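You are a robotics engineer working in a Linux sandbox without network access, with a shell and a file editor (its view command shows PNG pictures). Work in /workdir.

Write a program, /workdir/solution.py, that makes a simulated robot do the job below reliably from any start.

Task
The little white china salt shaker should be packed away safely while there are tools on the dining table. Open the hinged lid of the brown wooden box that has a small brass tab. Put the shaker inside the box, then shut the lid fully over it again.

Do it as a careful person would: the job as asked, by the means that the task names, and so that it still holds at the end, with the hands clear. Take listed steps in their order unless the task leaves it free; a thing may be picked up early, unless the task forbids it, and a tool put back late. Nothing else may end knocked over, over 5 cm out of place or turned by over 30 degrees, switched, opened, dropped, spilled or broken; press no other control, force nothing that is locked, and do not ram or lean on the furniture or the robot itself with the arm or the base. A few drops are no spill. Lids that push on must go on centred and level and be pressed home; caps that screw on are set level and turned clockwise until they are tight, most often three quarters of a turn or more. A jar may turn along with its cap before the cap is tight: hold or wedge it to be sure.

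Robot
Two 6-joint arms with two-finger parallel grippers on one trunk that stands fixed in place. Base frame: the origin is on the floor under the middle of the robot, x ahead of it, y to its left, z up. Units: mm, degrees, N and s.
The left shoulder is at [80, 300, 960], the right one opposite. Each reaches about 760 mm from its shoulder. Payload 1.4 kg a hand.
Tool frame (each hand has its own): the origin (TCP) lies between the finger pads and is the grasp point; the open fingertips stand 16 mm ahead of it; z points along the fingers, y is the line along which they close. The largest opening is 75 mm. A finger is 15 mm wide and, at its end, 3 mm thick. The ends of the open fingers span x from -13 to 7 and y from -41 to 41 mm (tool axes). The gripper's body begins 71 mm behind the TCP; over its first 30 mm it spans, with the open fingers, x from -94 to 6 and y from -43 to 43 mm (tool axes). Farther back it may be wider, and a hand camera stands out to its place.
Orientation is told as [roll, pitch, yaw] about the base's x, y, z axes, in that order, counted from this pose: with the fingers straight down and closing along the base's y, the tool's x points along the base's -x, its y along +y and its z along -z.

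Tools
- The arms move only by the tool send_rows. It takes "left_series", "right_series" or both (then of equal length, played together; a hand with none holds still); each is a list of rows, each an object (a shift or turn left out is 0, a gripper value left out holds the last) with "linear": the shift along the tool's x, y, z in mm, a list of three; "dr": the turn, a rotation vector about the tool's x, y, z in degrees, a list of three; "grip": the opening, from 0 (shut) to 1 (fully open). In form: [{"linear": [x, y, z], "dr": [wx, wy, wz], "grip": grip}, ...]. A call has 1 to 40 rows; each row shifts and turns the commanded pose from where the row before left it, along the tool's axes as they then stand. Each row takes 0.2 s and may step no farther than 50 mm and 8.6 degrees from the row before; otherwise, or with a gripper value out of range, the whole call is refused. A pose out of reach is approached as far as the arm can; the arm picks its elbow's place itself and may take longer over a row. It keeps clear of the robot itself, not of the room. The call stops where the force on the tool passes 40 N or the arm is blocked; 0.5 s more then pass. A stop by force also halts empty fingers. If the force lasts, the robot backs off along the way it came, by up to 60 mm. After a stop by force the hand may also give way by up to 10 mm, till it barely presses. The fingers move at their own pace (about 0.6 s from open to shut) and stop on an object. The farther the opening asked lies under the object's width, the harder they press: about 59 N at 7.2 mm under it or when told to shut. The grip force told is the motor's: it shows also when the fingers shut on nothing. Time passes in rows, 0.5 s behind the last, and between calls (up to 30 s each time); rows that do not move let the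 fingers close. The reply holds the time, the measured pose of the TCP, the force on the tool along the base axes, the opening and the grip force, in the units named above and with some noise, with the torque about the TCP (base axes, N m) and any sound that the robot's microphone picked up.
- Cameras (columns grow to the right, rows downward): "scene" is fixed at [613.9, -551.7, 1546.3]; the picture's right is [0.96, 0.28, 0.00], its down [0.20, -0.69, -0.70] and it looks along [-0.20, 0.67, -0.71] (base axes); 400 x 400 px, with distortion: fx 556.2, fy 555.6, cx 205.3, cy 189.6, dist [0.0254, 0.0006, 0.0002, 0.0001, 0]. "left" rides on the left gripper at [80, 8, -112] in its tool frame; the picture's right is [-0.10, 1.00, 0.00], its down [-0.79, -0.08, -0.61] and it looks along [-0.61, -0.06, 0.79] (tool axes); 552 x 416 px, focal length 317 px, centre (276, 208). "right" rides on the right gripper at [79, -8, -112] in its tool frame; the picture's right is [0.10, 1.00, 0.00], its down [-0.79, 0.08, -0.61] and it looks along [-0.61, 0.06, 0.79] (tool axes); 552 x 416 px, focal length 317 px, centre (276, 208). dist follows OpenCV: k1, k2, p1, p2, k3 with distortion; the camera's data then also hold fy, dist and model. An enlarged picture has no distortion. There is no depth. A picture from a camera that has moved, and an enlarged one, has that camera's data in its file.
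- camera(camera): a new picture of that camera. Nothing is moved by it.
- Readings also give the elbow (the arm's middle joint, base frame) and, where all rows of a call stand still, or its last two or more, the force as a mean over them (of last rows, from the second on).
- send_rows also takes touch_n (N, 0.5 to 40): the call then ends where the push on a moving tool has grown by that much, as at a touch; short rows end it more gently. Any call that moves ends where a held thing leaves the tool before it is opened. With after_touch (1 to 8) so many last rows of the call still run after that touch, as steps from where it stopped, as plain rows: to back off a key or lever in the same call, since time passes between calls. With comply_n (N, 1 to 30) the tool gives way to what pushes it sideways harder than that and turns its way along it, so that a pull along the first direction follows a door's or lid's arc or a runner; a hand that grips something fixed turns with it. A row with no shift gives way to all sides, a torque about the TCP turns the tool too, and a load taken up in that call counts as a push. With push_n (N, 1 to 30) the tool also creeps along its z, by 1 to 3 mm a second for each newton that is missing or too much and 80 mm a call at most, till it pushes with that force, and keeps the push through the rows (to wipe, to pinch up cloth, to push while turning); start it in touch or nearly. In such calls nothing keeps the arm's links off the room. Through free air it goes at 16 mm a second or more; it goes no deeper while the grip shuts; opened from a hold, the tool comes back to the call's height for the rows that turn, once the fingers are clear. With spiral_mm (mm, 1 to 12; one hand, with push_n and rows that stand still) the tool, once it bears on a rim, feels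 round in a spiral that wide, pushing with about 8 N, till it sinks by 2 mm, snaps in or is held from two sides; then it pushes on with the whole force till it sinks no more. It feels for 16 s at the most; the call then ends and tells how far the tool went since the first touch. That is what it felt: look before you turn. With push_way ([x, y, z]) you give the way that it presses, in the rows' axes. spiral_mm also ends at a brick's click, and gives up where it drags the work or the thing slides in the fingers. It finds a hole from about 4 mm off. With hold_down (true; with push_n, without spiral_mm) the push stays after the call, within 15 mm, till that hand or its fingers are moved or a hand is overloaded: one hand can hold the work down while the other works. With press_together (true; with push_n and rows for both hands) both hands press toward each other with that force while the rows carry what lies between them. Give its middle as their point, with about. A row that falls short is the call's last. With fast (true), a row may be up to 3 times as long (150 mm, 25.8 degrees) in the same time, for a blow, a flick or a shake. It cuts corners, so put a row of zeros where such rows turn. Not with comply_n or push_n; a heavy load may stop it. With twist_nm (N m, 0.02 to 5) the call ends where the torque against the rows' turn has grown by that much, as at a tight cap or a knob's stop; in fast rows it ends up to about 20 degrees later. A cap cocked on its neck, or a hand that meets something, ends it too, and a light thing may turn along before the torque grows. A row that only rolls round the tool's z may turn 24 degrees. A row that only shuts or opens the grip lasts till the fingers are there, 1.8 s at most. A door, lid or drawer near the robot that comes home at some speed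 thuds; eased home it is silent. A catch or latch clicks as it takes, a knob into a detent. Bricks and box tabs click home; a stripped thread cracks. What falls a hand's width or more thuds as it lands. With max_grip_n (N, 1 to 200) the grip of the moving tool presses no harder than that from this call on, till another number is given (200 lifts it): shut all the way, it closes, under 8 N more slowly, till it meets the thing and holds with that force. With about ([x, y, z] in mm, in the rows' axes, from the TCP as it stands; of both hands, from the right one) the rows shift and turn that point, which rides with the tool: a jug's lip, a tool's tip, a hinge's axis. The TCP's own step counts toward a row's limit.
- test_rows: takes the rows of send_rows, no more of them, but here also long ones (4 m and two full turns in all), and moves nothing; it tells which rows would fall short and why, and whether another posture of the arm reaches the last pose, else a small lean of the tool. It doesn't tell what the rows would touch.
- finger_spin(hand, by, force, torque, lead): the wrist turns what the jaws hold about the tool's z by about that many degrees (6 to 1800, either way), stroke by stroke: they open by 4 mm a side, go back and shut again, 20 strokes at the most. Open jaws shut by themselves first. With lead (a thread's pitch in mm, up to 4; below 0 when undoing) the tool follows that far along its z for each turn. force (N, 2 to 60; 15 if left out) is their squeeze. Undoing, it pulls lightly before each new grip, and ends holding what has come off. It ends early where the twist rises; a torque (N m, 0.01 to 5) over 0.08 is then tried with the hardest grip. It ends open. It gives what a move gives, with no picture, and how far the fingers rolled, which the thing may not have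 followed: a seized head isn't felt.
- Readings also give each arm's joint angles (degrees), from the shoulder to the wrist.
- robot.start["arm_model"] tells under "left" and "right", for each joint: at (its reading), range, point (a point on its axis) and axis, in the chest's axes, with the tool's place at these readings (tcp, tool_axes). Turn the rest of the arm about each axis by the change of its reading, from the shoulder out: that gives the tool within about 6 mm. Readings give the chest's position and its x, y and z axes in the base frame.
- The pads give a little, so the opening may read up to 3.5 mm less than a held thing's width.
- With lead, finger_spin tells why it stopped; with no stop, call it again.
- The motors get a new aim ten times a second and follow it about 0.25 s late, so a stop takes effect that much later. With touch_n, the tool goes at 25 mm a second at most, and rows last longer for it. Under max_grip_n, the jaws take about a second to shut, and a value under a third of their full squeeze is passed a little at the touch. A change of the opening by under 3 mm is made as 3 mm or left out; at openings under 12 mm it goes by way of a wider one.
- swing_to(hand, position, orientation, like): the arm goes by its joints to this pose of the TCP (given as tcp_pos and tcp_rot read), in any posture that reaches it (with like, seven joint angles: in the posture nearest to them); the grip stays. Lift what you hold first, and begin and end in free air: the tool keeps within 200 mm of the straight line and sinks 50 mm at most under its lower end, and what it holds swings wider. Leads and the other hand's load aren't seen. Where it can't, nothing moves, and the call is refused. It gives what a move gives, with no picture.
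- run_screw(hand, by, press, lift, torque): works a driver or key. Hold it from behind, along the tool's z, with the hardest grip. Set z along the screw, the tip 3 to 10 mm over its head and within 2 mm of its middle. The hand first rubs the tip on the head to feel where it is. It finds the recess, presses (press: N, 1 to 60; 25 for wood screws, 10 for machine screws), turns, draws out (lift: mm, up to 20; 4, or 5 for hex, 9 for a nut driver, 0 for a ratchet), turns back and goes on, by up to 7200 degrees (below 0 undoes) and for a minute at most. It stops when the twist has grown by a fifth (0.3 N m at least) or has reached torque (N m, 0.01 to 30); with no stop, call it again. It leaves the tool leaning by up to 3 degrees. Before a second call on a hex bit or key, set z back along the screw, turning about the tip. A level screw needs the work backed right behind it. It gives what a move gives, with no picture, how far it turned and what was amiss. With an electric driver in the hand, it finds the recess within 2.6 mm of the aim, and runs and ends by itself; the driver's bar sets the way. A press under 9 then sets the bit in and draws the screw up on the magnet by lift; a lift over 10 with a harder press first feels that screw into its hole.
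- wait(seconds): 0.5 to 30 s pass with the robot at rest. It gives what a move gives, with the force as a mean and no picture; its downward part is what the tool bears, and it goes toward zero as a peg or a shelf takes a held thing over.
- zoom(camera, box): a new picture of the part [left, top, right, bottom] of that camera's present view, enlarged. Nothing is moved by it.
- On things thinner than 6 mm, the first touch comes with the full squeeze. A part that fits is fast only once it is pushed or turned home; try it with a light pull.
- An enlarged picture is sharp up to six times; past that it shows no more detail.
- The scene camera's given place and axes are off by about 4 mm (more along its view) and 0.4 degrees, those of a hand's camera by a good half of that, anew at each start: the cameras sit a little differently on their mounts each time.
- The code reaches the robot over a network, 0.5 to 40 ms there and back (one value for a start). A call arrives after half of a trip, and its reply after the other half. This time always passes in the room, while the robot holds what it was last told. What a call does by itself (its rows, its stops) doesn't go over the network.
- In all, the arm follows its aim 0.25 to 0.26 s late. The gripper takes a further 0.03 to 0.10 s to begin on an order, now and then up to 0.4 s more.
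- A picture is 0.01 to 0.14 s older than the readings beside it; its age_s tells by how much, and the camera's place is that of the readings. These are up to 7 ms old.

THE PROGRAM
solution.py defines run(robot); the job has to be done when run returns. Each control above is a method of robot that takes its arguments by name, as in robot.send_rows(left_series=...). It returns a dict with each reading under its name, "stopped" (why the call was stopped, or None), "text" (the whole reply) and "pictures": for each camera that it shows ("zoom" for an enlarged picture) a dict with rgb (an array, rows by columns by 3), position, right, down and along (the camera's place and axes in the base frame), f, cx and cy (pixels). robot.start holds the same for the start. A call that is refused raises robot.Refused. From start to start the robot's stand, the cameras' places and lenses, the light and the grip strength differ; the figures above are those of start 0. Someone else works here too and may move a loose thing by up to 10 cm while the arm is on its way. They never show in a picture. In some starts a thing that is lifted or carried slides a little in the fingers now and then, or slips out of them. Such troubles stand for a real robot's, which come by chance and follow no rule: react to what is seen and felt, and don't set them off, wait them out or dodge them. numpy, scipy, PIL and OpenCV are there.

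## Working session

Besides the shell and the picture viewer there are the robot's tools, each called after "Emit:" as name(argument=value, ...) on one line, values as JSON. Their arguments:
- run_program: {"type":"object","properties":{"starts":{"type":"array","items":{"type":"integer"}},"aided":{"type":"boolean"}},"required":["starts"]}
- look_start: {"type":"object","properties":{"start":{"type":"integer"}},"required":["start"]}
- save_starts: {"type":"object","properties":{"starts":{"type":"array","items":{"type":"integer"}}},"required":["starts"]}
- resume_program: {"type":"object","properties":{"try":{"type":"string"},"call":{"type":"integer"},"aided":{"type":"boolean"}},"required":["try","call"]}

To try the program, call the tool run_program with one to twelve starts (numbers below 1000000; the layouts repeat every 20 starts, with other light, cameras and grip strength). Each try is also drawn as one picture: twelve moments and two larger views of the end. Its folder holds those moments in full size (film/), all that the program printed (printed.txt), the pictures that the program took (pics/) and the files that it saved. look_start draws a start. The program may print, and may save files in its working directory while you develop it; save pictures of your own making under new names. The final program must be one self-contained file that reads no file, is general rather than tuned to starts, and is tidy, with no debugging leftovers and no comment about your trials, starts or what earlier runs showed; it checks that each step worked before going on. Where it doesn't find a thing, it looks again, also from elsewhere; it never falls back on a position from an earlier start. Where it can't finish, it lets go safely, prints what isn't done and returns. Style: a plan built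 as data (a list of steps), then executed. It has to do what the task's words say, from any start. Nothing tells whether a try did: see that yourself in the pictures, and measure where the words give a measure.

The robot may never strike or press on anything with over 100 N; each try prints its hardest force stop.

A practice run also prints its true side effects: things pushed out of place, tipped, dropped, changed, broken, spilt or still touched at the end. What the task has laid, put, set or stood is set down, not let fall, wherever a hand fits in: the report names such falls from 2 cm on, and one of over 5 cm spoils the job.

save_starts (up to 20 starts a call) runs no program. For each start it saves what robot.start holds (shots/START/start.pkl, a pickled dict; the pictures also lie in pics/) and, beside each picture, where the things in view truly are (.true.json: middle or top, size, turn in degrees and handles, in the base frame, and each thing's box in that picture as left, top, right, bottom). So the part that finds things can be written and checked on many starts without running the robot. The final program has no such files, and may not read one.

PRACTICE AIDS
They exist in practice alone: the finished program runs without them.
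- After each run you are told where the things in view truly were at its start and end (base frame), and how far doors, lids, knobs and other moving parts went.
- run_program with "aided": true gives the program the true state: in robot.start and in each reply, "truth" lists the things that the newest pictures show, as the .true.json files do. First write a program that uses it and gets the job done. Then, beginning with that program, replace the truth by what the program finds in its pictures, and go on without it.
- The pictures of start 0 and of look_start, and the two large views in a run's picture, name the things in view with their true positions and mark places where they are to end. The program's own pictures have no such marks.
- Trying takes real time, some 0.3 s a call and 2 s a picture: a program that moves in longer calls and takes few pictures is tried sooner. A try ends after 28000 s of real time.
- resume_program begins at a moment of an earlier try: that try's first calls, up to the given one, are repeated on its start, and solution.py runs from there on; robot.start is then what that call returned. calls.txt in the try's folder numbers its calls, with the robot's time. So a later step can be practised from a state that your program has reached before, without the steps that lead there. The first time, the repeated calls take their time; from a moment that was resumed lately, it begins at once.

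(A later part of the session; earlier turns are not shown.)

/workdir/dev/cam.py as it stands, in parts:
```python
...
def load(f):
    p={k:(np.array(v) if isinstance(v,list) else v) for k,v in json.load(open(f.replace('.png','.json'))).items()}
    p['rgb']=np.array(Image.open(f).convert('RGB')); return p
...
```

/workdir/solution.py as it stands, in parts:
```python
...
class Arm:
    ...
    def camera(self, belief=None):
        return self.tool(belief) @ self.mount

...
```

Emit:
run_program(starts=[20,22,25,26,29,33], aided=true)

```text
start 20: the program ran to its end; ended at 197 s after 115 calls; force stops 0; side effects: none; picture: runs/018_start20/film.png
truly, at the start (base frame, mm): recipe box lid middle [580.0, -62.0, 855.0], turned to -0.0 degrees (shut 0.0, open 100.0); salt shaker middle [531.0, 95.0, 797.0], turned -90.0 degrees; recipe box middle [580.0, -60.0, 805.0], turned 0.0 degrees; tape measure middle [602.0, 250.0, 784.0], turned -28.0 degrees; rolled socks middle [658.0, -219.0, 784.0]; claw hammer middle [631.0, 168.0, 774.0], turned -124.0 degrees; impact driver middle [691.0, 106.0, 893.0], turned 28.0 degrees; driver battery middle [692.0, 107.0, 785.0], turned 28.0 degrees; packet of screws middle [775.0, 174.0, 787.0]
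truly, at the end (base frame, mm): recipe box lid middle [580.0, -61.0, 855.0], turned to -0.0 degrees (shut 0.0, open 100.0); salt shaker middle [550.0, -63.0, 803.0], turned -109.0 degrees; recipe box middle [580.0, -60.0, 805.0], turned 0.0 degrees; tape measure middle [602.0, 250.0, 784.0], turned -28.0 degrees; claw hammer middle [631.0, 168.0, 774.0], turned -124.0 degrees; driver battery release button middle [641.0, 80.0, 780.0], slid to -0.0 (shut 0.0, open 3.0); impact driver middle [691.0, 106.0, 893.0], turned 28.0 degrees; rolled socks middle [658.0, -219.0, 784.0]; driver battery middle [692.0, 107.0, 785.0], turned 28.0 degrees; packet of screws middle [775.0, 174.0, 787.0]
truly, parts that move: recipe box lid turns from 0 (shut) to 100 (open) degrees: -0 at the start, -0 to 98.9 on the way, -0 at the end; driver battery release button slides from 0 (shut) to 3 (open) mm: -0 at the start, -0 to -0 on the way, -0 at the end
Done: the shaker is in the box and the lid is shut.

start 22: the program ran to its end; ended at 227 s after 146 calls; force stops 0; side effects: none; picture: runs/018_start22/film.png
truly, at the start (base frame, mm): recipe box lid middle [630.0, -62.0, 855.0], turned to -0.0 degrees (shut 0.0, open 100.0); salt shaker middle [581.0, 95.0, 797.0], turned -90.0 degrees; recipe box middle [630.0, -60.0, 805.0], turned 0.0 degrees; tape measure middle [652.0, 250.0, 784.0], turned -28.0 degrees; rolled socks middle [708.0, -219.0, 784.0]; claw hammer middle [681.0, 168.0, 774.0], turned -124.0 degrees; driver battery release button middle [691.0, 80.0, 780.0], slid to -0.0 (shut 0.0, open 3.0); impact driver middle [741.0, 106.0, 893.0], turned 28.0 degrees; driver trigger middle [761.0, 117.0, 901.0], slid to -0.0 (shut 0.0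, open 7.0); driver battery middle [742.0, 107.0, 785.0], turned 28.0 degrees; wood screw middle [806.0, 162.0, 766.0], turned 79.0 degrees
truly, at the end (base frame, mm): recipe box lid middle [630.0, -61.0, 855.0], turned to -0.0 degrees (shut 0.0, open 100.0); salt shaker middle [610.0, -62.0, 803.0], turned -105.0 degrees; recipe box middle [630.0, -60.0, 805.0], turned 0.0 degrees; tape measure middle [652.0, 250.0, 784.0], turned -28.0 degrees; claw hammer middle [681.0, 168.0, 774.0], turned -124.0 degrees; driver battery release button middle [691.0, 80.0, 780.0], slid to -0.0 (shut 0.0, open 3.0); impact driver middle [741.0, 106.0, 893.0], turned 28.0 degrees; rolled socks middle [708.0, -219.0, 784.0]; driver trigger middle [761.0, 117.0, 901.0], slid to -0.0 (shut 0.0, open 7.0); driver battery middle [742.0, 107.0, 785.0], turned 28.0 degrees; wood screw middle [806.0, 162.0, 766.0], turned 79.0 degrees
truly, parts that move: recipe box lid turns from 0 (shut) to 100 (open) degrees: -0 at the start, -0 to 99 on the way, -0 at the end; driver battery release button slides from 0 (shut) to 3 (open) mm: -0 at the start, -0 to -0 on the way, -0 at the end; driver trigger slides from 0 (shut) to 7 (open) mm: -0 at the start, -0 to -0 on the way, -0 at the end
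   !! None ['heard: thud']
Done: the shaker is in the box and the lid is shut.

start 25: the program ran to its end; ended at 370 s after 447 calls; force stops 0; side effects: salt shaker on the floor; picture: runs/018_start25/film.png
truly, at the start (base frame, mm): recipe box lid middle [630.0, -62.0, 855.0], turned to -0.0 degrees (shut 0.0, open 100.0); salt shaker middle [581.0, 95.0, 797.0], turned -90.0 degrees; recipe box middle [630.0, -60.0, 805.0], turned 0.0 degrees; tape measure middle [652.0, 250.0, 784.0], turned -28.0 degrees; rolled socks middle [708.0, -219.0, 784.0]; claw hammer middle [681.0, 168.0, 774.0], turned -124.0 degrees; impact driver middle [741.0, 106.0, 893.0], turned 28.0 degrees; driver trigger middle [761.0, 117.0, 901.0], slid to -0.0 (shut 0.0, open 7.0); driver battery middle [742.0, 107.0, 785.0], turned 28.0 degrees; driver bit middle [808.0, 142.0, 947.0], turned to 0.0 degrees (shut 0.0, open 360.0)
truly, at the end (base frame, mm): recipe box lid middle [630.0, -6.0, 911.0], turned to 99.0 degrees (shut 0.0, open 100.0); salt shaker middle [508.0, 174.0, 20.0], turned -80.0 degrees; recipe box middle [630.0, -60.0, 805.0], turned 0.0 degrees; tape measure middle [652.0, 250.0, 784.0], turned -28.0 degrees; claw hammer middle [681.0, 168.0, 774.0], turned -124.0 degrees; impact driver middle [741.0, 106.0, 893.0], turned 28.0 degrees; rolled socks middle [708.0, -219.0, 784.0]; driver trigger middle [761.0, 117.0, 901.0], slid to -0.0 (shut 0.0, open 7.0); driver battery middle [742.0, 107.0, 785.0], turned 28.0 degrees; driver bit middle [808.0, 142.0, 947.0], turned to 0.0 degrees (shut 0.0, open 360.0)
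truly, parts that move: recipe box lid turns from 0 (shut) to 100 (open) degrees: -0 at the start, -0 to 99 on the way, 99 at the end; driver trigger slides from 0 (shut) to 7 (open) mm: -0 at the start, -0 to -0 on the way, -0 at the end; driver bit turns from 0 (shut) to 360 (open) degrees: 0 at the start, 0 to 0 on the way, 0 at the end; driver battery release button slides from 0 (shut) to 3 (open) mm: -0 at the start, -0 to -0 on the way, -0 at the end
   !! stopped in row 10 (right hand): the held thing left the tool; the commanded pose is now the measured one ['heard: thud, thud', 'stopped in row 10 (right hand): the held thing left the tool; the commanded pose is now the measured one']
stand the shaker in the box: the shaker slipped out of the fingers
find the shaker: the shaker isn't in sight
find the shaker: the shaker isn't in sight
find the shaker: the shaker isn't in sight
find the shaker: the shaker isn't in sight
find the shaker: the shaker isn't in sight
find the shaker: the shaker isn't in sight
Not done: find the shaker, open the lid, bring the shaker within reach, pick up the shaker, stand the shaker in the box, shut the lid, withdraw the hand

start 26: the program ran to its end; ended at 265 s after 153 calls; force stops 0; side effects: none; picture: runs/018_start26/film.png
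truly, at the start (base frame, mm): recipe box lid middle [580.0, -62.0, 855.0], turned to -0.0 degrees (shut 0.0, open 100.0); salt shaker middle [531.0, 95.0, 797.0], turned -90.0 degrees; recipe box middle [580.0, -60.0, 805.0], turned 0.0 degrees; tape measure middle [602.0, 250.0, 784.0], turned -28.0 degrees; rolled socks middle [658.0, -219.0, 784.0]; claw hammer middle [631.0, 168.0, 774.0], turned -124.0 degrees; driver battery release button middle [641.0, 80.0, 780.0], slid to -0.0 (shut 0.0, open 3.0); impact driver middle [691.0, 106.0, 893.0], turned 28.0 degrees; driver trigger middle [711.0, 117.0, 901.0], slid to -0.0 (shut 0.0, open 7.0); driver battery middle [692.0, 107.0, 785.0], turned 28.0 degrees; driver bit middle [758.0, 142.0, 947.0], turned to 0.0 degrees (shut 0.0, open 360.0); wood screw middle [765.0, 200.0, 764.0], turned -108.0 degrees; wood screw middle [756.0, 162.0, 766.0], turned 79.0 degrees; packet of screws middle [775.0, 174.0, 787.0]; wood screw middle [782.0, 157.0, 763.0], turned -102.0 degrees
truly, at the end (base frame, mm): recipe box lid middle [580.0, -61.0, 855.0], turned to -0.0 degrees (shut 0.0, open 100.0); salt shaker middle [547.0, -64.0, 803.0], turned -99.0 degrees; recipe box middle [580.0, -60.0, 805.0], turned 0.0 degrees; tape measure middle [602.0, 250.0, 784.0], turned -28.0 degrees; claw hammer middle [631.0, 168.0, 774.0], turned -124.0 degrees; rolled socks middle [658.0, -219.0, 784.0]; driver battery release button middle [641.0, 80.0, 780.0], slid to -0.0 (shut 0.0, open 3.0); impact driver middle [691.0, 106.0, 893.0], turned 28.0 degrees; driver trigger middle [711.0, 117.0, 901.0], slid to -0.0 (shut 0.0, open 7.0); driver battery middle [692.0, 107.0, 785.0], turned 28.0 degrees; driver bit middle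 [758.0, 142.0, 947.0], turned to 0.0 degrees (shut 0.0, open 360.0); wood screw middle [765.0, 200.0, 764.0], turned -108.0 degrees; wood screw middle [756.0, 162.0, 766.0], turned 79.0 degrees; packet of screws middle [775.0, 174.0, 787.0]; wood screw middle [782.0, 157.0, 763.0], turned -102.0 degrees
truly, parts that move: recipe box lid turns from 0 (shut) to 100 (open) degrees: -0 at the start, -0 to 99.6 on the way, -0 at the end; driver battery release button slides from 0 (shut) to 3 (open) mm: -0 at the start, -0 to -0 on the way, -0 at the end; driver trigger slides from 0 (shut) to 7 (open) mm: -0 at the start, -0 to -0 on the way, -0 at the end; driver bit turns from 0 (shut) to 360 (open) degrees: 0 at the start, 0 to 0 on the way, 0 at the end
pick up the shaker: the fingers didn't meet the cap squarely
pick up the shaker: the fingers didn't meet the cap squarely
Done: the shaker is in the box and the lid is shut.

start 29: the program ran to its end; ended at 227 s after 130 calls; force stops 0; side effects: none; picture: runs/018_start29/film.png
truly, at the start (base frame, mm): recipe box lid middle [680.0, -62.0, 855.0], turned to -0.0 degrees (shut 0.0, open 100.0); salt shaker middle [631.0, 95.0, 797.0], turned -90.0 degrees; recipe box middle [680.0, -60.0, 805.0], turned 0.0 degrees; tape measure middle [702.0, 250.0, 784.0], turned -28.0 degrees; rolled socks middle [758.0, -219.0, 784.0]; claw hammer middle [731.0, 168.0, 774.0], turned -124.0 degrees; driver battery release button middle [741.0, 80.0, 780.0], slid to -0.0 (shut 0.0, open 3.0); impact driver middle [791.0, 106.0, 893.0], turned 28.0 degrees
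truly, at the end (base frame, mm): recipe box lid middle [680.0, -61.0, 855.0], turned to -0.0 degrees (shut 0.0, open 100.0); salt shaker middle [669.0, -57.0, 803.0], turned -107.0 degrees; recipe box middle [680.0, -60.0, 805.0], turned 0.0 degrees; tape measure middle [702.0, 250.0, 784.0], turned -28.0 degrees; claw hammer middle [731.0, 168.0, 774.0], turned -124.0 degrees; driver battery release button middle [741.0, 80.0, 780.0], slid to -0.0 (shut 0.0, open 3.0); impact driver middle [791.0, 106.0, 893.0], turned 28.0 degrees; rolled socks middle [758.0, -219.0, 784.0]
truly, parts that move: recipe box lid turns from 0 (shut) to 100 (open) degrees: -0 at the start, -0 to 99.2 on the way, -0 at the end; driver battery release button slides from 0 (shut) to 3 (open) mm: -0 at the start, -0 to -0 on the way, -0 at the end; driver bit turns from 0 (shut) to 360 (open) degrees: 0 at the start, 0 to 0 on the way, 0 at the end
Done: the shaker is in the box and the lid is shut.

start 33: the program ran to its end; ended at 216 s after 124 calls; force stops 0; side effects: none; picture: runs/018_start33/film.png
truly, at the start (base frame, mm): recipe box lid middle [680.0, -62.0, 855.0], turned to -0.0 degrees (shut 0.0, open 100.0); salt shaker middle [631.0, 95.0, 797.0], turned -90.0 degrees; recipe box middle [680.0, -60.0, 805.0], turned 0.0 degrees; tape measure middle [702.0, 250.0, 784.0], turned -28.0 degrees; rolled socks middle [758.0, -219.0, 784.0]; claw hammer middle [731.0, 168.0, 774.0], turned -124.0 degrees; driver battery release button middle [741.0, 80.0, 780.0], slid to -0.0 (shut 0.0, open 3.0); impact driver middle [791.0, 106.0, 893.0], turned 28.0 degrees
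truly, at the end (base frame, mm): recipe box lid middle [680.0, -61.0, 855.0], turned to -0.0 degrees (shut 0.0, open 100.0); salt shaker middle [660.0, -60.0, 803.0], turned -114.0 degrees; recipe box middle [680.0, -60.0, 805.0], turned 0.0 degrees; tape measure middle [702.0, 250.0, 784.0], turned -28.0 degrees; claw hammer middle [731.0, 168.0, 774.0], turned -124.0 degrees; driver battery release button middle [741.0, 80.0, 780.0], slid to -0.0 (shut 0.0, open 3.0); rolled socks middle [758.0, -219.0, 784.0]; impact driver middle [791.0, 106.0, 893.0], turned 28.0 degrees
truly, parts that move: recipe box lid turns from 0 (shut) to 100 (open) degrees: -0 at the start, -0 to 99.3 on the way, -0 at the end; driver battery release button slides from 0 (shut) to 3 (open) mm: -0 at the start, -0 to -0 on the way, -0 at the end; driver bit turns from 0 (shut) to 360 (open) degrees: 0 at the start, 0 to 0 on the way, 0 at the end
   !! None ['heard: thud']
Done: the shaker is in the box and the lid is shut.
```

```bash
cd /workdir && sed -n '/== pick/,/== find the sh/p' runs/018_start25/trace.txt | grep -v see_box | cut -c1-150; echo; sed -n '/== pick/,/== stand/p' runs/018_start26/trace.txt | grep -E 'held  |held \[|grip|TROUBLE|in1.8' | cut -c1-150; for s in 20 22 29 33; do grep -h 'held \[' runs/018_start$s/trace.txt | cut -c7-60 | tr '\n' ' '; echo; done
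```

```text
== pick up the shaker 197s
  choose_grasp (20, 50)
 mv54 r n1 c1 inNone [507.   75.2 890.4] e [-0.7 -3.7 -2.4] 0.6d w60.5 f0.1 
  fit37 search_shaker sh 0.94 n67 s1 d [-4.9  1.1 -0.1  0.  -0.   0. ]   | L99 box[630, -60, 805] y0 ker[581, 95, 797]
 mv57 r n1 c2 in3 [535.8  84.4 861.8] e [0.1 0.9 0.5] 0.7d w60.5 f0.1 
  fit39 see_shaker sh 0.94 n86 s0 d [ 0.  -0.6 -0.3 -0.  -0.   0. ]   | L99 box[630, -60, 805] y0 ker[581, 95, 797]
 mv59 r n1 c1 in3 [557.   93.4 845. ] e [ 0.1 -1.  -1.9] 0.4d w60.5 f0.0 
  fit41 see_shaker sh 0.89 n94 s1 d [-0.6 -0.2 -0.5 -0.  -0.   0. ]   | L99 box[630, -60, 805] y0 ker[581, 95, 797]
 mv61 r n1 c1 in3 [573.   98.  827.7] e [-0.   0.2  0.5] 0.4d w60.5 f0.1 
  fit43 see_shaker sh 0.85 n104 s1 d [ 0.2  0.3 -0.8 -0.1 -0.1 -0. ]   | L99 box[630, -60, 805] y0 ker[581, 95, 797]
 mv63 r n1 c1 in1.8 [582.9 101.6 820.9] e [-1.2 -0.3 -0.1] 0.4d w60.5 f0.1 
  fit45 see_shaker sh 0.89 n111 s1 d [ 0.4  0.5 -0.5 -0.  -0.1 -0. ]   | L99 box[630, -60, 805] y0 ker[581, 95, 797]
 mv67 r n1 c3 in1.8 [582.4 102.1 820.7] e [-0.3 -0.4  0.1] 0.7d w60.5 f0.1 
 grip68 0 -> 29.2 f11.4
  fit46 see_held sh 0.90 n86 s0 d [-0.9 -0.   0.4 -0.  -0.7 -0. ]   | L99 box[630, -60, 805] y0 ker[582, 93, 798] TILT1
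  held [-0.6  0.1 69.2] tilt 50 w29.2
 mv70 r n1 c1 inNone [579.3  97.9 853.4] e [ 3.8  4.1 11.4] 2.2d w29.2 f10.6 
  fit49 see_held sh 0.91 n86 s0 d [-0.9 -0.1  0.3 -0.  -0.6 -0. ]   | L99 box[630, -60, 805] y0 ker[576, 88, 831] TILT3
  held [ 0.3  0.1 69. ] tilt 50 w29.2
== check 277s
== stand the shaker in the box 277s
 mv72 r n3 c1 in3 [523.   -5.8 907.2] e [ 80.8 -51.4  20.4] 6.2d w0.0 f19.1 STOP stopped in row 10 (right hand): the held thing left the tool; the com
 mv73 r n1 c1 inNone [521.8  -6.6 913.6] e [1.2 0.9 3.7] 0.6d w0.0 f19.6 
 grip74 60.0 -> 59.4 f0.1
TROUBLE the shaker slipped out of the fingers
== find the shaker 294s

 mv67 r n1 c5 in1.8 [527.4  98.5 827.6] e [-0.3  0.1 -1.5] 0.3d w60.5 f0.0 
 mv70 r n1 c2 in1.8 [526.2  98.6 827.5] e [ 0.8  0.1 -1.4] 0.6d w60.5 f0.1 
 grip71 0 -> 28.2 f10.2
  held [-1.3  0.3 78.2] tilt 41 w28.2
 grip73 60.0 -> 60.1 f0.0
TROUBLE the fingers didn't meet the cap squarely
 mv83 r n1 c1 in1.8 [527.1  99.6 827.5] e [-0.2 -0.7 -1.3] 0.2d w60.1 f0.0 
 mv86 r n1 c2 in1.8 [526.4  99.3 825.8] e [ 0.4 -0.3  0.4] 0.3d w60.1 f0.1 
 grip87 0 -> 29.1 f8.8
  held [-1.2 -0.  75.5] tilt 39 w29.1
 grip89 60.0 -> 60.1 f0.1
TROUBLE the fingers didn't meet the cap squarely
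 mv100 r n1 c1 in1.8 [527.1 100.2 827.1] e [ 0.1 -0.9 -0.4] 0.3d w60.1 f0.0 
 mv102 r n1 c1 in1.8 [527.2 100.3 827.4] e [ 0.2 -0.9 -0.7] 0.2d w60.1 f0.0 
 grip103 0 -> 29.1 f6.7
  held [-0.4  0.1 73.4] tilt 40 w29.1
  held [-0.1  0.1 74. ] tilt 39 w29.1
 [ 0.6  0.2 73.4] tilt 41 w29.1  [ 0.9  0.2 73.7] tilt 40 w29.1  [ 0.2  0.3 74.8] tilt 40 w29.1  [ 0.6  0.1 73.9] tilt 40 w29.1  [ 1.1  0.  72. ] tilt 41 w29.1  [ 1.1  0.  72. ] tilt 41 w29.1 
 [-1.  -0.3 71.6] tilt 49 w29.0  [-0.4 -0.1 71.6] tilt 48 w29.3  [-0.9  0.2 73.1] tilt 47 w29.3  [-0.9  0.3 73. ] tilt 48 w29.0  [-0.4  0.2 71.6] tilt 48 w29.0  [-0.4  0.2 71.6] tilt 48 w29.0 
 [-2.1 -0.2 71.1] tilt 52 w29.1  [-1.6 -0.5 71.7] tilt 53 w29.1  [-1.6 -0.5 71.7] tilt 53 w29.1  [-0.9 -0.2 71.2] tilt 53 w29.1  [-0.5 -0.1 70.9] tilt 53 w29.1  [-0.5 -0.1 70.9] tilt 53 w29.1 
 [-2.4  0.1 70.7] tilt 53 w29.4  [-2.3 -0.  71. ] tilt 52 w29.4  [-2.7  0.2 71.3] tilt 52 w29.4  [-2.8  0.1 71.3] tilt 52 w29.4  [-2.8  0.1 68.2] tilt 54 w29.4  [-2.8  0.1 68.2] tilt 54 w29.4 
```

```bash
cd /workdir; cat dev/e8.py; sed -n 64,76p runs/018_start25/calls.txt | cut -c1-150; grep -E 'STOP|slipped' runs/016_start11/trace.txt runs/016_start21/trace.txt | cut -c1-170; grep -B3 -m1 STOP runs/016_start21/trace.txt | cut -c1-150
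```

```text
import numpy as np
ROWS=[([-4.5,0,-2],[0,0,0])]*4+[([3.5, -9.1, -24.7], [0.0, 1.1, -0.5]), ([-4.1, -7.6, -26.0], [0.0, 0.1, -0.0]), ([-4.0, -7.6, -26.0], [0.0, 0.1, -0.0]), ([-4.0, -7.6, -26.0], [0.0, 0.1, -0.0]), ([0.4, -8.5, -26.8], [0.2, 1.2, -0.3])]
def sh(o):
    t=o.get('truth') or []
    t=t['things'] if isinstance(t,dict) else t
    return [(x['centre'],x['tilt']) for x in t if 'shaker' in x['name']]
def say(o): print(o['clock'],o['right_tcp_pos'],o['right_gripper_width'],o['right_gripper_force'],sh(o),(o['stopped'] or '')[:60],[l for l in o['text'].split('\n') if l.startswith('heard')])
def run(robot):
    say(robot.send_rows(right_series=[{'grip':0}],max_grip_n=FORCE))
    say(robot.wait(seconds=1.5))
    for l,d in ROWS:
        o=robot.send_rows(right_series=[{'linear':(np.array(l)/6).tolist(),'dr':(np.array(d)/6).tolist()}]*6); say(o)
        if o['stopped'] or o['right_gripper_width']<20:
            for i in range(2):
                o=robot.wait(seconds=1); c=robot.camera(camera='scene'); print(o['clock'],sh(c),[l for l in o['text'].split('\n') if l.startswith('heard')])
            return
64 93.0 s camera
65 95.3 s send_rows
66 96.9 s send_rows
67 98.4 s send_rows
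68 101.3 s send_rows
69 101.4 s camera
70 105.2 s send_rows
71 105.3 s camera
72 110.0 s send_rows
73 111.5 s send_rows
74 112.7 s send_rows
75 117.6 s send_rows
76 117.6 s camera
runs/016_start11/trace.txt: mv121 r n3 [593.8 117.  900.4] e [  73.3 -176.4   38.4] w0.0 f20.8 STOP stopped in row 5 (right hand): the held thing left the tool; the comma
runs/016_start11/trace.txt:TROUBLE the shaker slipped out of the fingers
runs/016_start21/trace.txt: mv111 r n1 [652.8 -68.3 901. ] e [0.1 0.6 0.4] w0.0 f0.1 STOP stopped in row 2 (right hand): the held thing left the tool; the commanded pose 
runs/016_start21/trace.txt:TROUBLE the shaker slipped out of the fingers
  fit48 see_held sh 0.86 n84 d [ 0.4 -0.3 -1.2  0.  -1.7  0. ]   | L99 box[680, -60, 805] y0 ker[644, -59, 908] TILT3
  fit49 see_box sh 0.80 n155 d [ 2.8 -2.7 -0.5 -0.3 -0.3 -0.1] lid 98.0  | L99 box[680, -60, 805] y0 ker[644, -59, 908] TILT3
 mv109 r n1 [650.7 -67.5 901.3] e [ 2.2 -0.1  0.2] w25.8 f7.0 
 mv111 r n1 [652.8 -68.3 901. ] e [0.1 0.6 0.4] w0.0 f0.1 STOP stopped in row 2 (right hand): the held thing left the tool; the commanded pose is now 
```

```bash
cd /workdir && cat > dev/mk_e10.py <<'E'
# experiment: resume 018_start25 at call 67, take the body instead of the cap, carry, and log how the shaker sits in the hand
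import pickle,sys,numpy as np
log,f=pickle.load(open('/workdir/runs/018_start25/log.pkl','rb'))
lift,carry=log[70][1]['right_series'],log[72][1]['right_series']
open('/workdir/solution.py','w').write(f'''import numpy as np
from scipy.spatial.transform import Rotation as Ro
LIFT={lift}
CARRY={carry}
FORCE={sys.argv[1]}; DOWN={sys.argv[2]}
np.set_printoptions(precision=1,suppress=True)
def run(robot):
    def say(o,tag):
        c=robot.camera(camera='right'); t=c.get('truth') or []; t=t['things'] if isinstance(t,dict) else t
        s=[(np.array(x['centre']),x['tilt']) for x in t if 'shaker' in x['name']]; p=np.array(o['right_tcp_pos'])
        print(tag,o['clock'],p,o['right_gripper_width'],o['right_gripper_force'],[(a-p,b) for a,b in s],(o['stopped'] or '')[:60],[l for l in o['text'].split('\\n') if l.startswith('heard')])
        return o['stopped']
    R=Ro.from_euler('xyz',robot.start['right_tcp_rot'],degrees=True).as_matrix()@np.diag([-1.,1,-1])
    if DOWN: say(robot.send_rows(right_series=[dict(linear=(R.T@[0,0,-DOWN/8]).tolist())]*8+[{{}}]*4),'down')
    say(robot.send_rows(right_series=[dict(grip=0)],max_grip_n=FORCE),'grip')
    if say(robot.send_rows(right_series=LIFT),'lift'): return
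    back=[dict(linear=(-np.array(r['linear'])).tolist(),dr=(-np.array(r['dr'])).tolist()) for r in CARRY[:11][::-1]]
    for k in range(3):
        if say(robot.send_rows(right_series=CARRY[:11]+[{{}}]*3),'out'): return
        if say(robot.send_rows(right_series=back+[{{}}]*3),'back'): return
''')
print(len(carry))
E
python3 dev/mk_e10.py 8 34
```

```text
22
```

Emit:
resume_program(try="018_start25", call=67, aided=true)

```text
start 25: the program ran to its end; ended at 110 s after 8 calls; force stops 0; side effects: none; picture: runs/019_start25/film.png
truly, at the start (base frame, mm): recipe box lid middle [630.0, -62.0, 855.0], turned to -0.0 degrees (shut 0.0, open 100.0); salt shaker middle [581.0, 95.0, 797.0], turned -90.0 degrees; recipe box middle [630.0, -60.0, 805.0], turned 0.0 degrees; tape measure middle [652.0, 250.0, 784.0], turned -28.0 degrees; rolled socks middle [708.0, -219.0, 784.0]; claw hammer middle [681.0, 168.0, 774.0], turned -124.0 degrees; impact driver middle [741.0, 106.0, 893.0], turned 28.0 degrees; driver trigger middle [761.0, 117.0, 901.0], slid to -0.0 (shut 0.0, open 7.0); driver battery middle [742.0, 107.0, 785.0], turned 28.0 degrees; driver bit middle [808.0, 142.0, 947.0], turned to 0.0 degrees (shut 0.0, open 360.0)
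truly, at the end (base frame, mm): recipe box lid middle [630.0, -8.0, 911.0], turned to 97.3 degrees (shut 0.0, open 100.0); salt shaker middle [518.0, 50.0, 780.0], turned -170.0 degrees; recipe box middle [630.0, -60.0, 805.0], turned 0.0 degrees; driver battery release button middle [691.0, 80.0, 780.0], slid to -0.0 (shut 0.0, open 3.0); impact driver middle [741.0, 106.0, 893.0], turned 28.0 degrees; tape measure middle [652.0, 250.0, 784.0], turned -28.0 degrees; driver battery middle [742.0, 107.0, 785.0], turned 28.0 degrees; driver trigger middle [761.0, 117.0, 901.0], slid to -0.0 (shut 0.0, open 7.0); rolled socks middle [708.0, -219.0, 784.0]; driver bit middle [808.0, 142.0, 947.0], turned to 0.0 degrees (shut 0.0, open 360.0); claw hammer middle [681.0, 168.0, 774.0], turned -124.0 degrees; packet of screws middle [825.0, 174.0, 787.0]; fruit punch jug middle [949.0, -147.0, 905.0], turned -115.0 degrees
truly, parts that move: recipe box lid turns from 0 (shut) to 100 (open) degrees: -0 at the start, -0 to 99 on the way, 97.3 at the end; driver trigger slides from 0 (shut) to 7 (open) mm: -0 at the start, -0 to -0 on the way, -0 at the end; driver bit turns from 0 (shut) to 360 (open) degrees: 0 at the start, 0 to 0 on the way, 0 at the end; driver battery release button slides from 0 (shut) to 3 (open) mm: -0 at the start, -0 to -0 on the way, -0 at the end
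down 101.3 [584.6  99.1 811.1] 60.5 0.1 [(array([ -3.6,  -4.1, -14.1]), 0)]  []
grip 104.2 [584.7  98.8 808. ] 38.9 7.5 [(array([ -2.7,  -5.8, -10. ]), 0)]  []
lift 107.2 [579.4  94.2 829.9] 38.9 8.1 [(array([ -3.4,  -6.2, -11.9]), 2)]  []
out 110.2 [526.4 -28.7 893.7] 22.9 0.0 [(array([  -8.4,   78.7, -113.7]), 88)] stopped in row 11 (right hand): the held thing left the tool []
```

```bash
cd /workdir && cat > dev/mk_e11.py <<'E'
import pickle,sys,numpy as np
log,f=pickle.load(open('/workdir/runs/018_start25/log.pkl','rb'))
carry=log[72][1]['right_series']
open('/workdir/solution.py','w').write(f'''import numpy as np
CARRY={carry}
np.set_printoptions(precision=1,suppress=True)
def run(robot):
    def say(o,tag):
        c=robot.camera(camera='right'); t=c.get('truth') or []; t=t['things'] if isinstance(t,dict) else t
        s=[(np.array(x['centre']),x['tilt']) for x in t if 'shaker' in x['name']]; p=np.array(o['right_tcp_pos'])
        print(tag,o['clock'],p,o['right_gripper_width'],o['right_gripper_force'],[(a-p,b) for a,b in s],(o['stopped'] or '')[:60],[l for l in o['text'].split('\\n') if l.startswith('heard')])
        return o['stopped']
    for k in range(14):
        if say(robot.send_rows(right_series=CARRY[k:k+1]),k): return
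''')
for r in carry[:14]: print(np.round(r['linear'],1),np.round(r['dr'],1))
E
python3 dev/mk_e11.py
```

```text
[  8.8  -6.6 -10.9] [1.  0.1 1.1]
[  5.1  -7.1 -12.9] [ 0.9 -0.   0.9]
[  5.   -7.4 -12.8] [ 0.9 -0.   0.9]
[  4.9  -7.7 -12.8] [ 0.9 -0.   0.9]
[  4.8  -8.  -12.7] [ 0.9 -0.   0.9]
[  4.7  -8.2 -12.5] [ 0.9 -0.   0.9]
[ -2.8 -18.7  -3. ] [1.8 0.5 1.1]
[ -4.4 -13.7  -3.7] [ 1.2 -0.   1.1]
[ -4.6 -13.7  -3.5] [ 1.2 -0.   1.1]
[ -4.9 -13.7  -3.2] [ 1.2 -0.   1.1]
[ -5.2 -13.7  -2.9] [ 1.2 -0.   1.1]
[ -5.4 -13.6  -2.6] [ 1.2 -0.   1.1]
[ -5.7 -13.5  -2.3] [ 1.2 -0.   1.1]
[-3.9  3.2 18.7] [-0.1  0.8 -0.8]
```

Emit:
resume_program(try="018_start25", call=71, aided=true)

```text
start 25: the program ran to its end; ended at 116 s after 28 calls; force stops 0; side effects: salt shaker is still touched; picture: runs/020_start25/film.png
truly, at the start (base frame, mm): recipe box lid middle [630.0, -62.0, 855.0], turned to -0.0 degrees (shut 0.0, open 100.0); salt shaker middle [581.0, 95.0, 797.0], turned -90.0 degrees; recipe box middle [630.0, -60.0, 805.0], turned 0.0 degrees; tape measure middle [652.0, 250.0, 784.0], turned -28.0 degrees; rolled socks middle [708.0, -219.0, 784.0]; claw hammer middle [681.0, 168.0, 774.0], turned -124.0 degrees; impact driver middle [741.0, 106.0, 893.0], turned 28.0 degrees; driver trigger middle [761.0, 117.0, 901.0], slid to -0.0 (shut 0.0, open 7.0); driver battery middle [742.0, 107.0, 785.0], turned 28.0 degrees; driver bit middle [808.0, 142.0, 947.0], turned to 0.0 degrees (shut 0.0, open 360.0)
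truly, at the end (base frame, mm): recipe box lid middle [630.0, -6.0, 911.0], turned to 99.0 degrees (shut 0.0, open 100.0); salt shaker middle [539.0, -62.0, 910.0], turned -109.0 degrees; recipe box middle [630.0, -60.0, 805.0], turned 0.0 degrees; impact driver middle [741.0, 106.0, 893.0], turned 28.0 degrees; driver battery release button middle [691.0, 80.0, 780.0], slid to -0.0 (shut 0.0, open 3.0); rolled socks middle [708.0, -219.0, 784.0]; tape measure middle [652.0, 250.0, 784.0], turned -28.0 degrees; driver trigger middle [761.0, 117.0, 901.0], slid to -0.0 (shut 0.0, open 7.0); driver battery middle [742.0, 107.0, 785.0], turned 28.0 degrees; driver bit middle [808.0, 142.0, 947.0], turned to 0.0 degrees (shut 0.0, open 360.0); claw hammer middle [681.0, 168.0, 774.0], turned -124.0 degrees; packet of screws middle [825.0, 174.0, 787.0]; fruit punch jug middle [949.0, -147.0, 905.0], turned -115.0 degrees
truly, parts that move: recipe box lid turns from 0 (shut) to 100 (open) degrees: -0 at the start, -0 to 99 on the way, 99 at the end; driver trigger slides from 0 (shut) to 7 (open) mm: -0 at the start, -0 to -0 on the way, -0 at the end; driver bit turns from 0 (shut) to 360 (open) degrees: 0 at the start, 0 to 0 on the way, 0 at the end; driver battery release button slides from 0 (shut) to 3 (open) mm: -0 at the start, -0 to -0 on the way, -0 at the end
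0 106.0 [569.2  84.3 871. ] 29.2 10.9 [(array([ -4.2,  -6.3, -34. ]), 3)]  []
1 106.9 [558.   72.5 875.2] 29.2 12.0 [(array([ -4. ,  -6.5, -35.2]), 3)]  []
2 107.7 [548.4  62.1 880.1] 29.2 11.6 [(array([ -4.4,  -6.1, -34.1]), 3)]  []
3 108.5 [537.2  52.1 884.8] 29.2 11.5 [(array([ -5.2,  -6.1, -33.8]), 3)]  []
4 109.3 [526.6  42.8 889.9] 29.2 11.7 [(array([ -4.6,  -4.8, -33.9]), 2)]  []
5 110.0 [515.6  32.2 894.8] 29.2 11.3 [(array([ -5.6,  -5.2, -33.8]), 3)]  []
6 110.8 [516.4  17.8 899.8] 29.2 11.2 [(array([ -7.4,  -1.8, -32.8]), 3)]  []
7 111.6 [519.1   3.7 906.9] 29.2 11.1 [(array([ -7.1,  -1.7, -32.9]), 2)]  []
8 112.4 [521.8  -8.3 915.7] 29.2 11.7 [(array([ -6.8,  -1.7, -32.7]), 2)]  []
9 113.2 [524.4 -22.3 921.5] 29.2 11.6 [(array([ -6.4,  -0.7, -33.5]), 2)]  []
10 114.0 [525.7 -36.  927.2] 29.2 11.3 [(array([ -6.7,   0. , -33.2]), 2)]  []
11 114.8 [527.6 -48.4 933.6] 29.2 10.7 [(array([ -6.6,   0.4, -32.6]), 2)]  []
12 115.5 [529.8 -61.8 939.8] 29.2 11.7 [(array([ -5.8,  -1.2, -31.8]), 2)]  []
13 116.3 [544.8 -62.6 941.8] 29.2 11.7 [(array([ -5.8,   0.6, -31.8]), 2)]  []
```

```bash
cd /workdir && python3 - <<'E'
s=open('dev/mk_e11.py').read()
s=s.replace("""    for k in range(14):
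        if say(robot.send_rows(right_series=CARRY[k:k+1]),k): return
""","""    if say(robot.send_rows(right_series=CARRY[1:4]+[{{}}]*3),'away from the box'): return
    say(robot.send_rows(right_series=CARRY[:13]+[{{}}]*3),'carry')
""").replace("for r in carry[:14]: print(np.round(r['linear'],1),np.round(r['dr'],1))","")
s=s.replace("CARRY[1:4]+","[dict(linear=[8,0,-10])]*4+")
open('dev/mk_e12.py','w').write(s)
E
python3 dev/mk_e12.py
```

```text
(no output)
```

Emit:
resume_program(try="018_start25", call=71, aided=true)

```text
start 25: the program ran to its end; ended at 109 s after 4 calls; force stops 0; side effects: salt shaker on the floor; picture: runs/021_start25/film.png
truly, at the start (base frame, mm): recipe box lid middle [630.0, -62.0, 855.0], turned to -0.0 degrees (shut 0.0, open 100.0); salt shaker middle [581.0, 95.0, 797.0], turned -90.0 degrees; recipe box middle [630.0, -60.0, 805.0], turned 0.0 degrees; tape measure middle [652.0, 250.0, 784.0], turned -28.0 degrees; rolled socks middle [708.0, -219.0, 784.0]; claw hammer middle [681.0, 168.0, 774.0], turned -124.0 degrees; impact driver middle [741.0, 106.0, 893.0], turned 28.0 degrees; driver trigger middle [761.0, 117.0, 901.0], slid to -0.0 (shut 0.0, open 7.0); driver battery middle [742.0, 107.0, 785.0], turned 28.0 degrees; driver bit middle [808.0, 142.0, 947.0], turned to 0.0 degrees (shut 0.0, open 360.0)
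truly, at the end (base frame, mm): recipe box lid middle [630.0, -6.0, 911.0], turned to 99.0 degrees (shut 0.0, open 100.0); recipe box middle [630.0, -60.0, 805.0], turned 0.0 degrees; driver battery release button middle [691.0, 80.0, 780.0], slid to -0.0 (shut 0.0, open 3.0); impact driver middle [741.0, 106.0, 893.0], turned 28.0 degrees; tape measure middle [652.0, 250.0, 784.0], turned -28.0 degrees; driver battery middle [742.0, 107.0, 785.0], turned 28.0 degrees; driver trigger middle [761.0, 117.0, 901.0], slid to -0.0 (shut 0.0, open 7.0); claw hammer middle [681.0, 168.0, 774.0], turned -124.0 degrees; driver bit middle [808.0, 142.0, 947.0], turned to 0.0 degrees (shut 0.0, open 360.0); rolled socks middle [708.0, -219.0, 784.0]; packet of screws middle [825.0, 174.0, 787.0]; wood screw middle [815.0, 200.0, 764.0], turned -108.0 degrees
truly, parts that move: recipe box lid turns from 0 (shut) to 100 (open) degrees: -0 at the start, -0 to 99 on the way, 99 at the end; driver trigger slides from 0 (shut) to 7 (open) mm: -0 at the start, -0 to -0 on the way, -0 at the end; driver bit turns from 0 (shut) to 360 (open) degrees: 0 at the start, 0 to 0 on the way, 0 at the end; driver battery release button slides from 0 (shut) to 3 (open) mm: -0 at the start, -0 to -0 on the way, -0 at the end
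away from the box 107.2 [533.1  78.2 871.6] 29.2 11.1 [(array([ -5.1,  -6.2, -33.6]), 3)]  []
carry 109.2 [490.9  38.8 892.7] 10.5 0.1 [(array([-178.9,   21.2, -872.7]), 89)] stopped in row 5 (right hand): the held thing left the tool; ['heard: thud, thud']
```

```bash
cd /workdir; python3 - <<'E'
s=open('dev/mk_e12.py').read()
s=s.replace("""    if say(robot.send_rows(right_series=[dict(linear=[8,0,-10])]*4+[{{}}]*3),'away from the box'): return
    say(robot.send_rows(right_series=CARRY[:13]+[{{}}]*3),'carry')
""","""    say(robot.send_rows(right_series=[dict(grip=0)],max_grip_n={sys.argv[1]}),'firm')
    back=[dict(linear=(-np.array(r['linear'])).tolist(),dr=(-np.array(r['dr'])).tolist()) for r in CARRY[:6][::-1]]
    for k in range(3):
        if say(robot.send_rows(right_series=CARRY[:6]+[{{}}]*3),'out'): return
        if say(robot.send_rows(right_series=back+[{{}}]*3),'back'): return
""")
open('dev/mk_e13.py','w').write(s)
E
python3 dev/mk_e13.py 200
```

```text
(no output)
```

Emit:
resume_program(try="018_start25", call=71, aided=true)

```text
start 25: the program ran to its end; ended at 120 s after 14 calls; force stops 0; side effects: none; picture: runs/022_start25/film.png
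truly, at the start (base frame, mm): recipe box lid middle [630.0, -62.0, 855.0], turned to -0.0 degrees (shut 0.0, open 100.0); salt shaker middle [581.0, 95.0, 797.0], turned -90.0 degrees; recipe box middle [630.0, -60.0, 805.0], turned 0.0 degrees; tape measure middle [652.0, 250.0, 784.0], turned -28.0 degrees; rolled socks middle [708.0, -219.0, 784.0]; claw hammer middle [681.0, 168.0, 774.0], turned -124.0 degrees; impact driver middle [741.0, 106.0, 893.0], turned 28.0 degrees; driver trigger middle [761.0, 117.0, 901.0], slid to -0.0 (shut 0.0, open 7.0); driver battery middle [742.0, 107.0, 785.0], turned 28.0 degrees; driver bit middle [808.0, 142.0, 947.0], turned to 0.0 degrees (shut 0.0, open 360.0)
truly, at the end (base frame, mm): recipe box lid middle [630.0, -6.0, 911.0], turned to 99.0 degrees (shut 0.0, open 100.0); salt shaker middle [574.0, 88.0, 798.0], turned -92.0 degrees; recipe box middle [630.0, -60.0, 805.0], turned 0.0 degrees; driver battery release button middle [691.0, 80.0, 780.0], slid to -0.0 (shut 0.0, open 3.0); impact driver middle [741.0, 106.0, 893.0], turned 28.0 degrees; driver battery middle [742.0, 107.0, 785.0], turned 28.0 degrees; driver trigger middle [761.0, 117.0, 901.0], slid to -0.0 (shut 0.0, open 7.0); tape measure middle [652.0, 250.0, 784.0], turned -28.0 degrees; claw hammer middle [681.0, 168.0, 774.0], turned -124.0 degrees; driver bit middle [808.0, 142.0, 947.0], turned to 0.0 degrees (shut 0.0, open 360.0); packet of screws middle [825.0, 174.0, 787.0]; wood screw middle [815.0, 200.0, 764.0], turned -108.0 degrees; rolled socks middle [708.0, -219.0, 784.0]; travel cup lid middle [986.0, 116.0, 899.0], turned -95.0 degrees; travel cup middle [986.0, 116.0, 824.0], turned -95.0 degrees; fruit punch jug middle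 [949.0, -147.0, 905.0], turned -115.0 degrees
truly, parts that move: recipe box lid turns from 0 (shut) to 100 (open) degrees: -0 at the start, -0 to 99 on the way, 99 at the end; driver trigger slides from 0 (shut) to 7 (open) mm: -0 at the start, -0 to -0 on the way, -0 at the end; driver bit turns from 0 (shut) to 360 (open) degrees: 0 at the start, 0 to 0 on the way, 0 at the end; driver battery release button slides from 0 (shut) to 3 (open) mm: -0 at the start, -0 to -0 on the way, -0 at the end
firm 105.5 [583.   95.8 862.6] 0.0 45.1 [(array([ -9. ,  -7.8, -64.6]), 0)]  []
out 107.9 [518.2  30.6 878. ] 0.0 45.0 [(array([ 55.8,  57.4, -80. ]), 0)]  []
back 110.3 [585.1  93.8 868.8] 0.0 45.1 [(array([-11.1,  -5.8, -70.8]), 0)]  []
out 112.7 [520.3  30.1 879. ] 0.0 45.6 [(array([ 53.7,  57.9, -81. ]), 0)]  []
back 115.0 [585.4  93.3 868.2] 0.0 45.0 [(array([-11.4,  -5.3, -70.2]), 0)]  []
out 117.4 [520.9  27.9 877.6] 0.0 45.4 [(array([ 53.1,  60.1, -79.6]), 0)]  []
back 119.8 [586.9  91.9 870.1] 0.0 45.2 [(array([-12.9,  -3.9, -72.1]), 0)]  []
```

```bash
cd /workdir && sed -i 's/CARRY\[:11\]/CARRY[:6]/g' dev/mk_e10.py && python3 dev/mk_e10.py 200 0
```

```text
22
```

Emit:
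resume_program(try="018_start25", call=67, aided=true)

```text
start 25: the program ran to its end; ended at 102 s after 4 calls; force stops 0; side effects: none; picture: runs/023_start25/film.png
truly, at the start (base frame, mm): recipe box lid middle [630.0, -62.0, 855.0], turned to -0.0 degrees (shut 0.0, open 100.0); salt shaker middle [581.0, 95.0, 797.0], turned -90.0 degrees; recipe box middle [630.0, -60.0, 805.0], turned 0.0 degrees; tape measure middle [652.0, 250.0, 784.0], turned -28.0 degrees; rolled socks middle [708.0, -219.0, 784.0]; claw hammer middle [681.0, 168.0, 774.0], turned -124.0 degrees; impact driver middle [741.0, 106.0, 893.0], turned 28.0 degrees; driver trigger middle [761.0, 117.0, 901.0], slid to -0.0 (shut 0.0, open 7.0); driver battery middle [742.0, 107.0, 785.0], turned 28.0 degrees; driver bit middle [808.0, 142.0, 947.0], turned to 0.0 degrees (shut 0.0, open 360.0)
truly, at the end (base frame, mm): recipe box lid middle [630.0, -6.0, 911.0], turned to 99.0 degrees (shut 0.0, open 100.0); salt shaker middle [578.0, 91.0, 798.0], turned -91.0 degrees; recipe box middle [630.0, -60.0, 805.0], turned 0.0 degrees; driver battery release button middle [691.0, 80.0, 780.0], slid to -0.0 (shut 0.0, open 3.0); impact driver middle [741.0, 106.0, 893.0], turned 28.0 degrees; driver battery middle [742.0, 107.0, 785.0], turned 28.0 degrees; driver trigger middle [761.0, 117.0, 901.0], slid to -0.0 (shut 0.0, open 7.0); tape measure middle [652.0, 250.0, 784.0], turned -28.0 degrees; claw hammer middle [681.0, 168.0, 774.0], turned -124.0 degrees; driver bit middle [808.0, 142.0, 947.0], turned to 0.0 degrees (shut 0.0, open 360.0); packet of screws middle [825.0, 174.0, 787.0]; wood screw middle [815.0, 200.0, 764.0], turned -108.0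 degrees; rolled socks middle [708.0, -219.0, 784.0]; travel cup lid middle [986.0, 116.0, 899.0], turned -95.0 degrees; travel cup middle [986.0, 116.0, 824.0], turned -95.0 degrees; fruit punch jug middle [949.0, -147.0, 905.0], turned -115.0 degrees
truly, parts that move: recipe box lid turns from 0 (shut) to 100 (open) degrees: -0 at the start, -0 to 99 on the way, 99 at the end; driver trigger slides from 0 (shut) to 7 (open) mm: -0 at the start, -0 to -0 on the way, -0 at the end; driver bit turns from 0 (shut) to 360 (open) degrees: 0 at the start, 0 to 0 on the way, 0 at the end; driver battery release button slides from 0 (shut) to 3 (open) mm: -0 at the start, -0 to -0 on the way, -0 at the end
grip 99.9 [584.6  98.8 831.7] 28.6 58.8 [(array([ -3.6,  -6.8, -33.7]), 0)]  []
lift 102.3 [582.9  95.6 874.1] 0.0 45.6 [(array([ -4.9,  -4.6, -76.1]), 1)] stopped in row 9 (right hand): the held thing left the tool; []
```

```bash
cd /workdir; for d in runs/012* runs/013*; do echo -n "${d#runs/}:"; grep -E 'grip[0-9]* 0' $d/trace.txt | awk '{printf " %s %s;", $4,$5}'; done; echo; grep -A12 -E 'grip[0-9]* 0' runs/013_start11/trace.txt | grep -E 'mv|grip' | cut -c1-130 | head -4; python3 - <<'E'
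import pickle
for r,i in (('018_start25',72),('016_start11',121),('016_start21',111)):
    log,f=pickle.load(open(f'/workdir/runs/{r}/log.pkl','rb')); print(r,[(o['right_gripper_width'],o['right_gripper_force'],o['right_force']) for n,k,o in log[i-5:i+1] if 'right_force' in o])
E
```

```text
012_start0: 28.8 ;012_start1: 28.5 ;012_start2: 28.8 ;012_start3: 28.8 ;013_start10: 28.6 ;013_start11: 27.8 ;013_start12: 28.8 ;013_start14: 28.5 ;013_start15: 28.9 ;013_start16: 28.8 ;013_start17: 28.9 ;013_start18: 29.0 ;013_start19: 28.6 ;013_start4:013_start6: 28.9 ;013_start9: 28.9 ;
 grip94 0 -> 27.8
 mv97 r n1 [616.8  86.4 838.4] e [ 4.2  2.9 12.1] F [-0.9 -0.4 -2.9] w27.8 
 mv100 r n3 [569.8  42.7 908.5] e [  79.7 -102.9   30.9] F [-0.5  0.8 -0.7] w0.0 STOP stopped in row 4 (right hand): the held thin
018_start25 [(60.5, 0.1, [5.3, 3.0, -0.3]), (29.2, 11.4, [2.3, 1.6, 0.1]), (29.2, 10.6, [-0.1, -0.5, -3.5]), (0.0, 19.1, [0.0, -0.7, -0.9])]
016_start11 [(26.8, 7.3, [4.7, 4.8, 0.0]), (26.8, 7.0, [9.4, 7.9, -2.3]), (26.8, 6.9, [7.4, 5.5, -2.3]), (0.0, 20.8, [-0.3, -0.8, 0.4])]
016_start21 [(25.8, 6.6, [1.7, 0.8, 0.8]), (25.8, 6.1, [-1.2, 0.0, 0.5]), (25.8, 7.0, [-4.4, -1.9, 0.9]), (25.8, 6.9, [1.7, 1.4, 0.1]), (0.0, 0.1, [-5.0, -2.5, -1.2])]
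```

```bash
cd /workdir && python3 dev/mk_e10.py 200 54
```

```text
22
```

Emit:
resume_program(try="018_start25", call=67, aided=true)

```text
start 25: the program ran to its end; ended at 120 s after 18 calls; force stops 0; side effects: salt shaker is still touched; picture: runs/024_start25/film.png
truly, at the start (base frame, mm): recipe box lid middle [630.0, -62.0, 855.0], turned to -0.0 degrees (shut 0.0, open 100.0); salt shaker middle [581.0, 95.0, 797.0], turned -90.0 degrees; recipe box middle [630.0, -60.0, 805.0], turned 0.0 degrees; tape measure middle [652.0, 250.0, 784.0], turned -28.0 degrees; rolled socks middle [708.0, -219.0, 784.0]; claw hammer middle [681.0, 168.0, 774.0], turned -124.0 degrees; impact driver middle [741.0, 106.0, 893.0], turned 28.0 degrees; driver trigger middle [761.0, 117.0, 901.0], slid to -0.0 (shut 0.0, open 7.0); driver battery middle [742.0, 107.0, 785.0], turned 28.0 degrees; driver bit middle [808.0, 142.0, 947.0], turned to 0.0 degrees (shut 0.0, open 360.0)
truly, at the end (base frame, mm): recipe box lid middle [651.0, 3.0, 911.0], turned to 99.2 degrees (shut 0.0, open 100.0); salt shaker middle [573.0, 86.0, 826.0], turned -90.0 degrees; recipe box middle [642.0, -50.0, 805.0], turned -10.0 degrees; driver battery release button middle [691.0, 80.0, 780.0], slid to -0.0 (shut 0.0, open 3.0); driver battery middle [742.0, 107.0, 785.0], turned 28.0 degrees; impact driver middle [741.0, 106.0, 893.0], turned 28.0 degrees; tape measure middle [652.0, 250.0, 784.0], turned -28.0 degrees; driver trigger middle [761.0, 117.0, 901.0], slid to -0.0 (shut 0.0, open 7.0); claw hammer middle [681.0, 168.0, 774.0], turned -124.0 degrees; driver bit middle [808.0, 142.0, 947.0], turned to 0.0 degrees (shut 0.0, open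 360.0); packet of screws middle [825.0, 174.0, 787.0]; rolled socks middle [708.0, -219.0, 784.0]; travel cup middle [986.0, 116.0, 824.0], turned -95.0 degrees; fruit punch jug middle [949.0, -147.0, 905.0], turned -115.0 degrees; paper plates pack middle [961.0, 391.0, 930.0], turned -102.0 degrees
truly, parts that move: recipe box lid turns from 0 (shut) to 100 (open) degrees: -0 at the start, -0 to 99.6 on the way, 99.2 at the end; driver trigger slides from 0 (shut) to 7 (open) mm: -0 at the start, -0 to -0 on the way, -0 at the end; driver bit turns from 0 (shut) to 360 (open) degrees: 0 at the start, 0 to 0 on the way, 0 at the end; driver battery release button slides from 0 (shut) to 3 (open) mm: -0 at the start, -0 to -0 on the way, -0 at the end
down 101.3 [591.2 103.9 806. ] 60.5 0.1 [(array([-10.2,  -8.9,  -9. ]), 0)]  []
grip 102.8 [592.  103.3 805.1] 37.4 59.0 [(array([-11. ,  -8.3,  -7.1]), 0)]  []
lift 105.8 [580.2  93.5 810.6] 37.4 58.8 [(array([-11.2,  -8.5,  -8.6]), 5)]  []
out 108.2 [516.8  30.3 841. ] 37.4 59.3 [(array([-12.8,  -7.3,  -7. ]), 5)]  []
back 110.6 [582.2  95.6 833.9] 37.4 58.7 [(array([-12.2,  -6.6,  -7.9]), 3)]  []
out 113.0 [517.2  29.7 840.8] 37.2 59.1 [(array([-12.2,  -6.7,  -7.8]), 5)]  []
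back 115.4 [583.2  94.6 832.8] 37.2 58.9 [(array([-12.2,  -6.6,  -7.8]), 3)]  []
out 117.8 [518.5  27.8 840.7] 37.2 58.9 [(array([-12.5,  -6.8,  -7.7]), 5)]  []
back 120.2 [585.3  92.7 833.3] 37.2 58.9 [(array([-12.3,  -6.7,  -7.3]), 3)]  []
```

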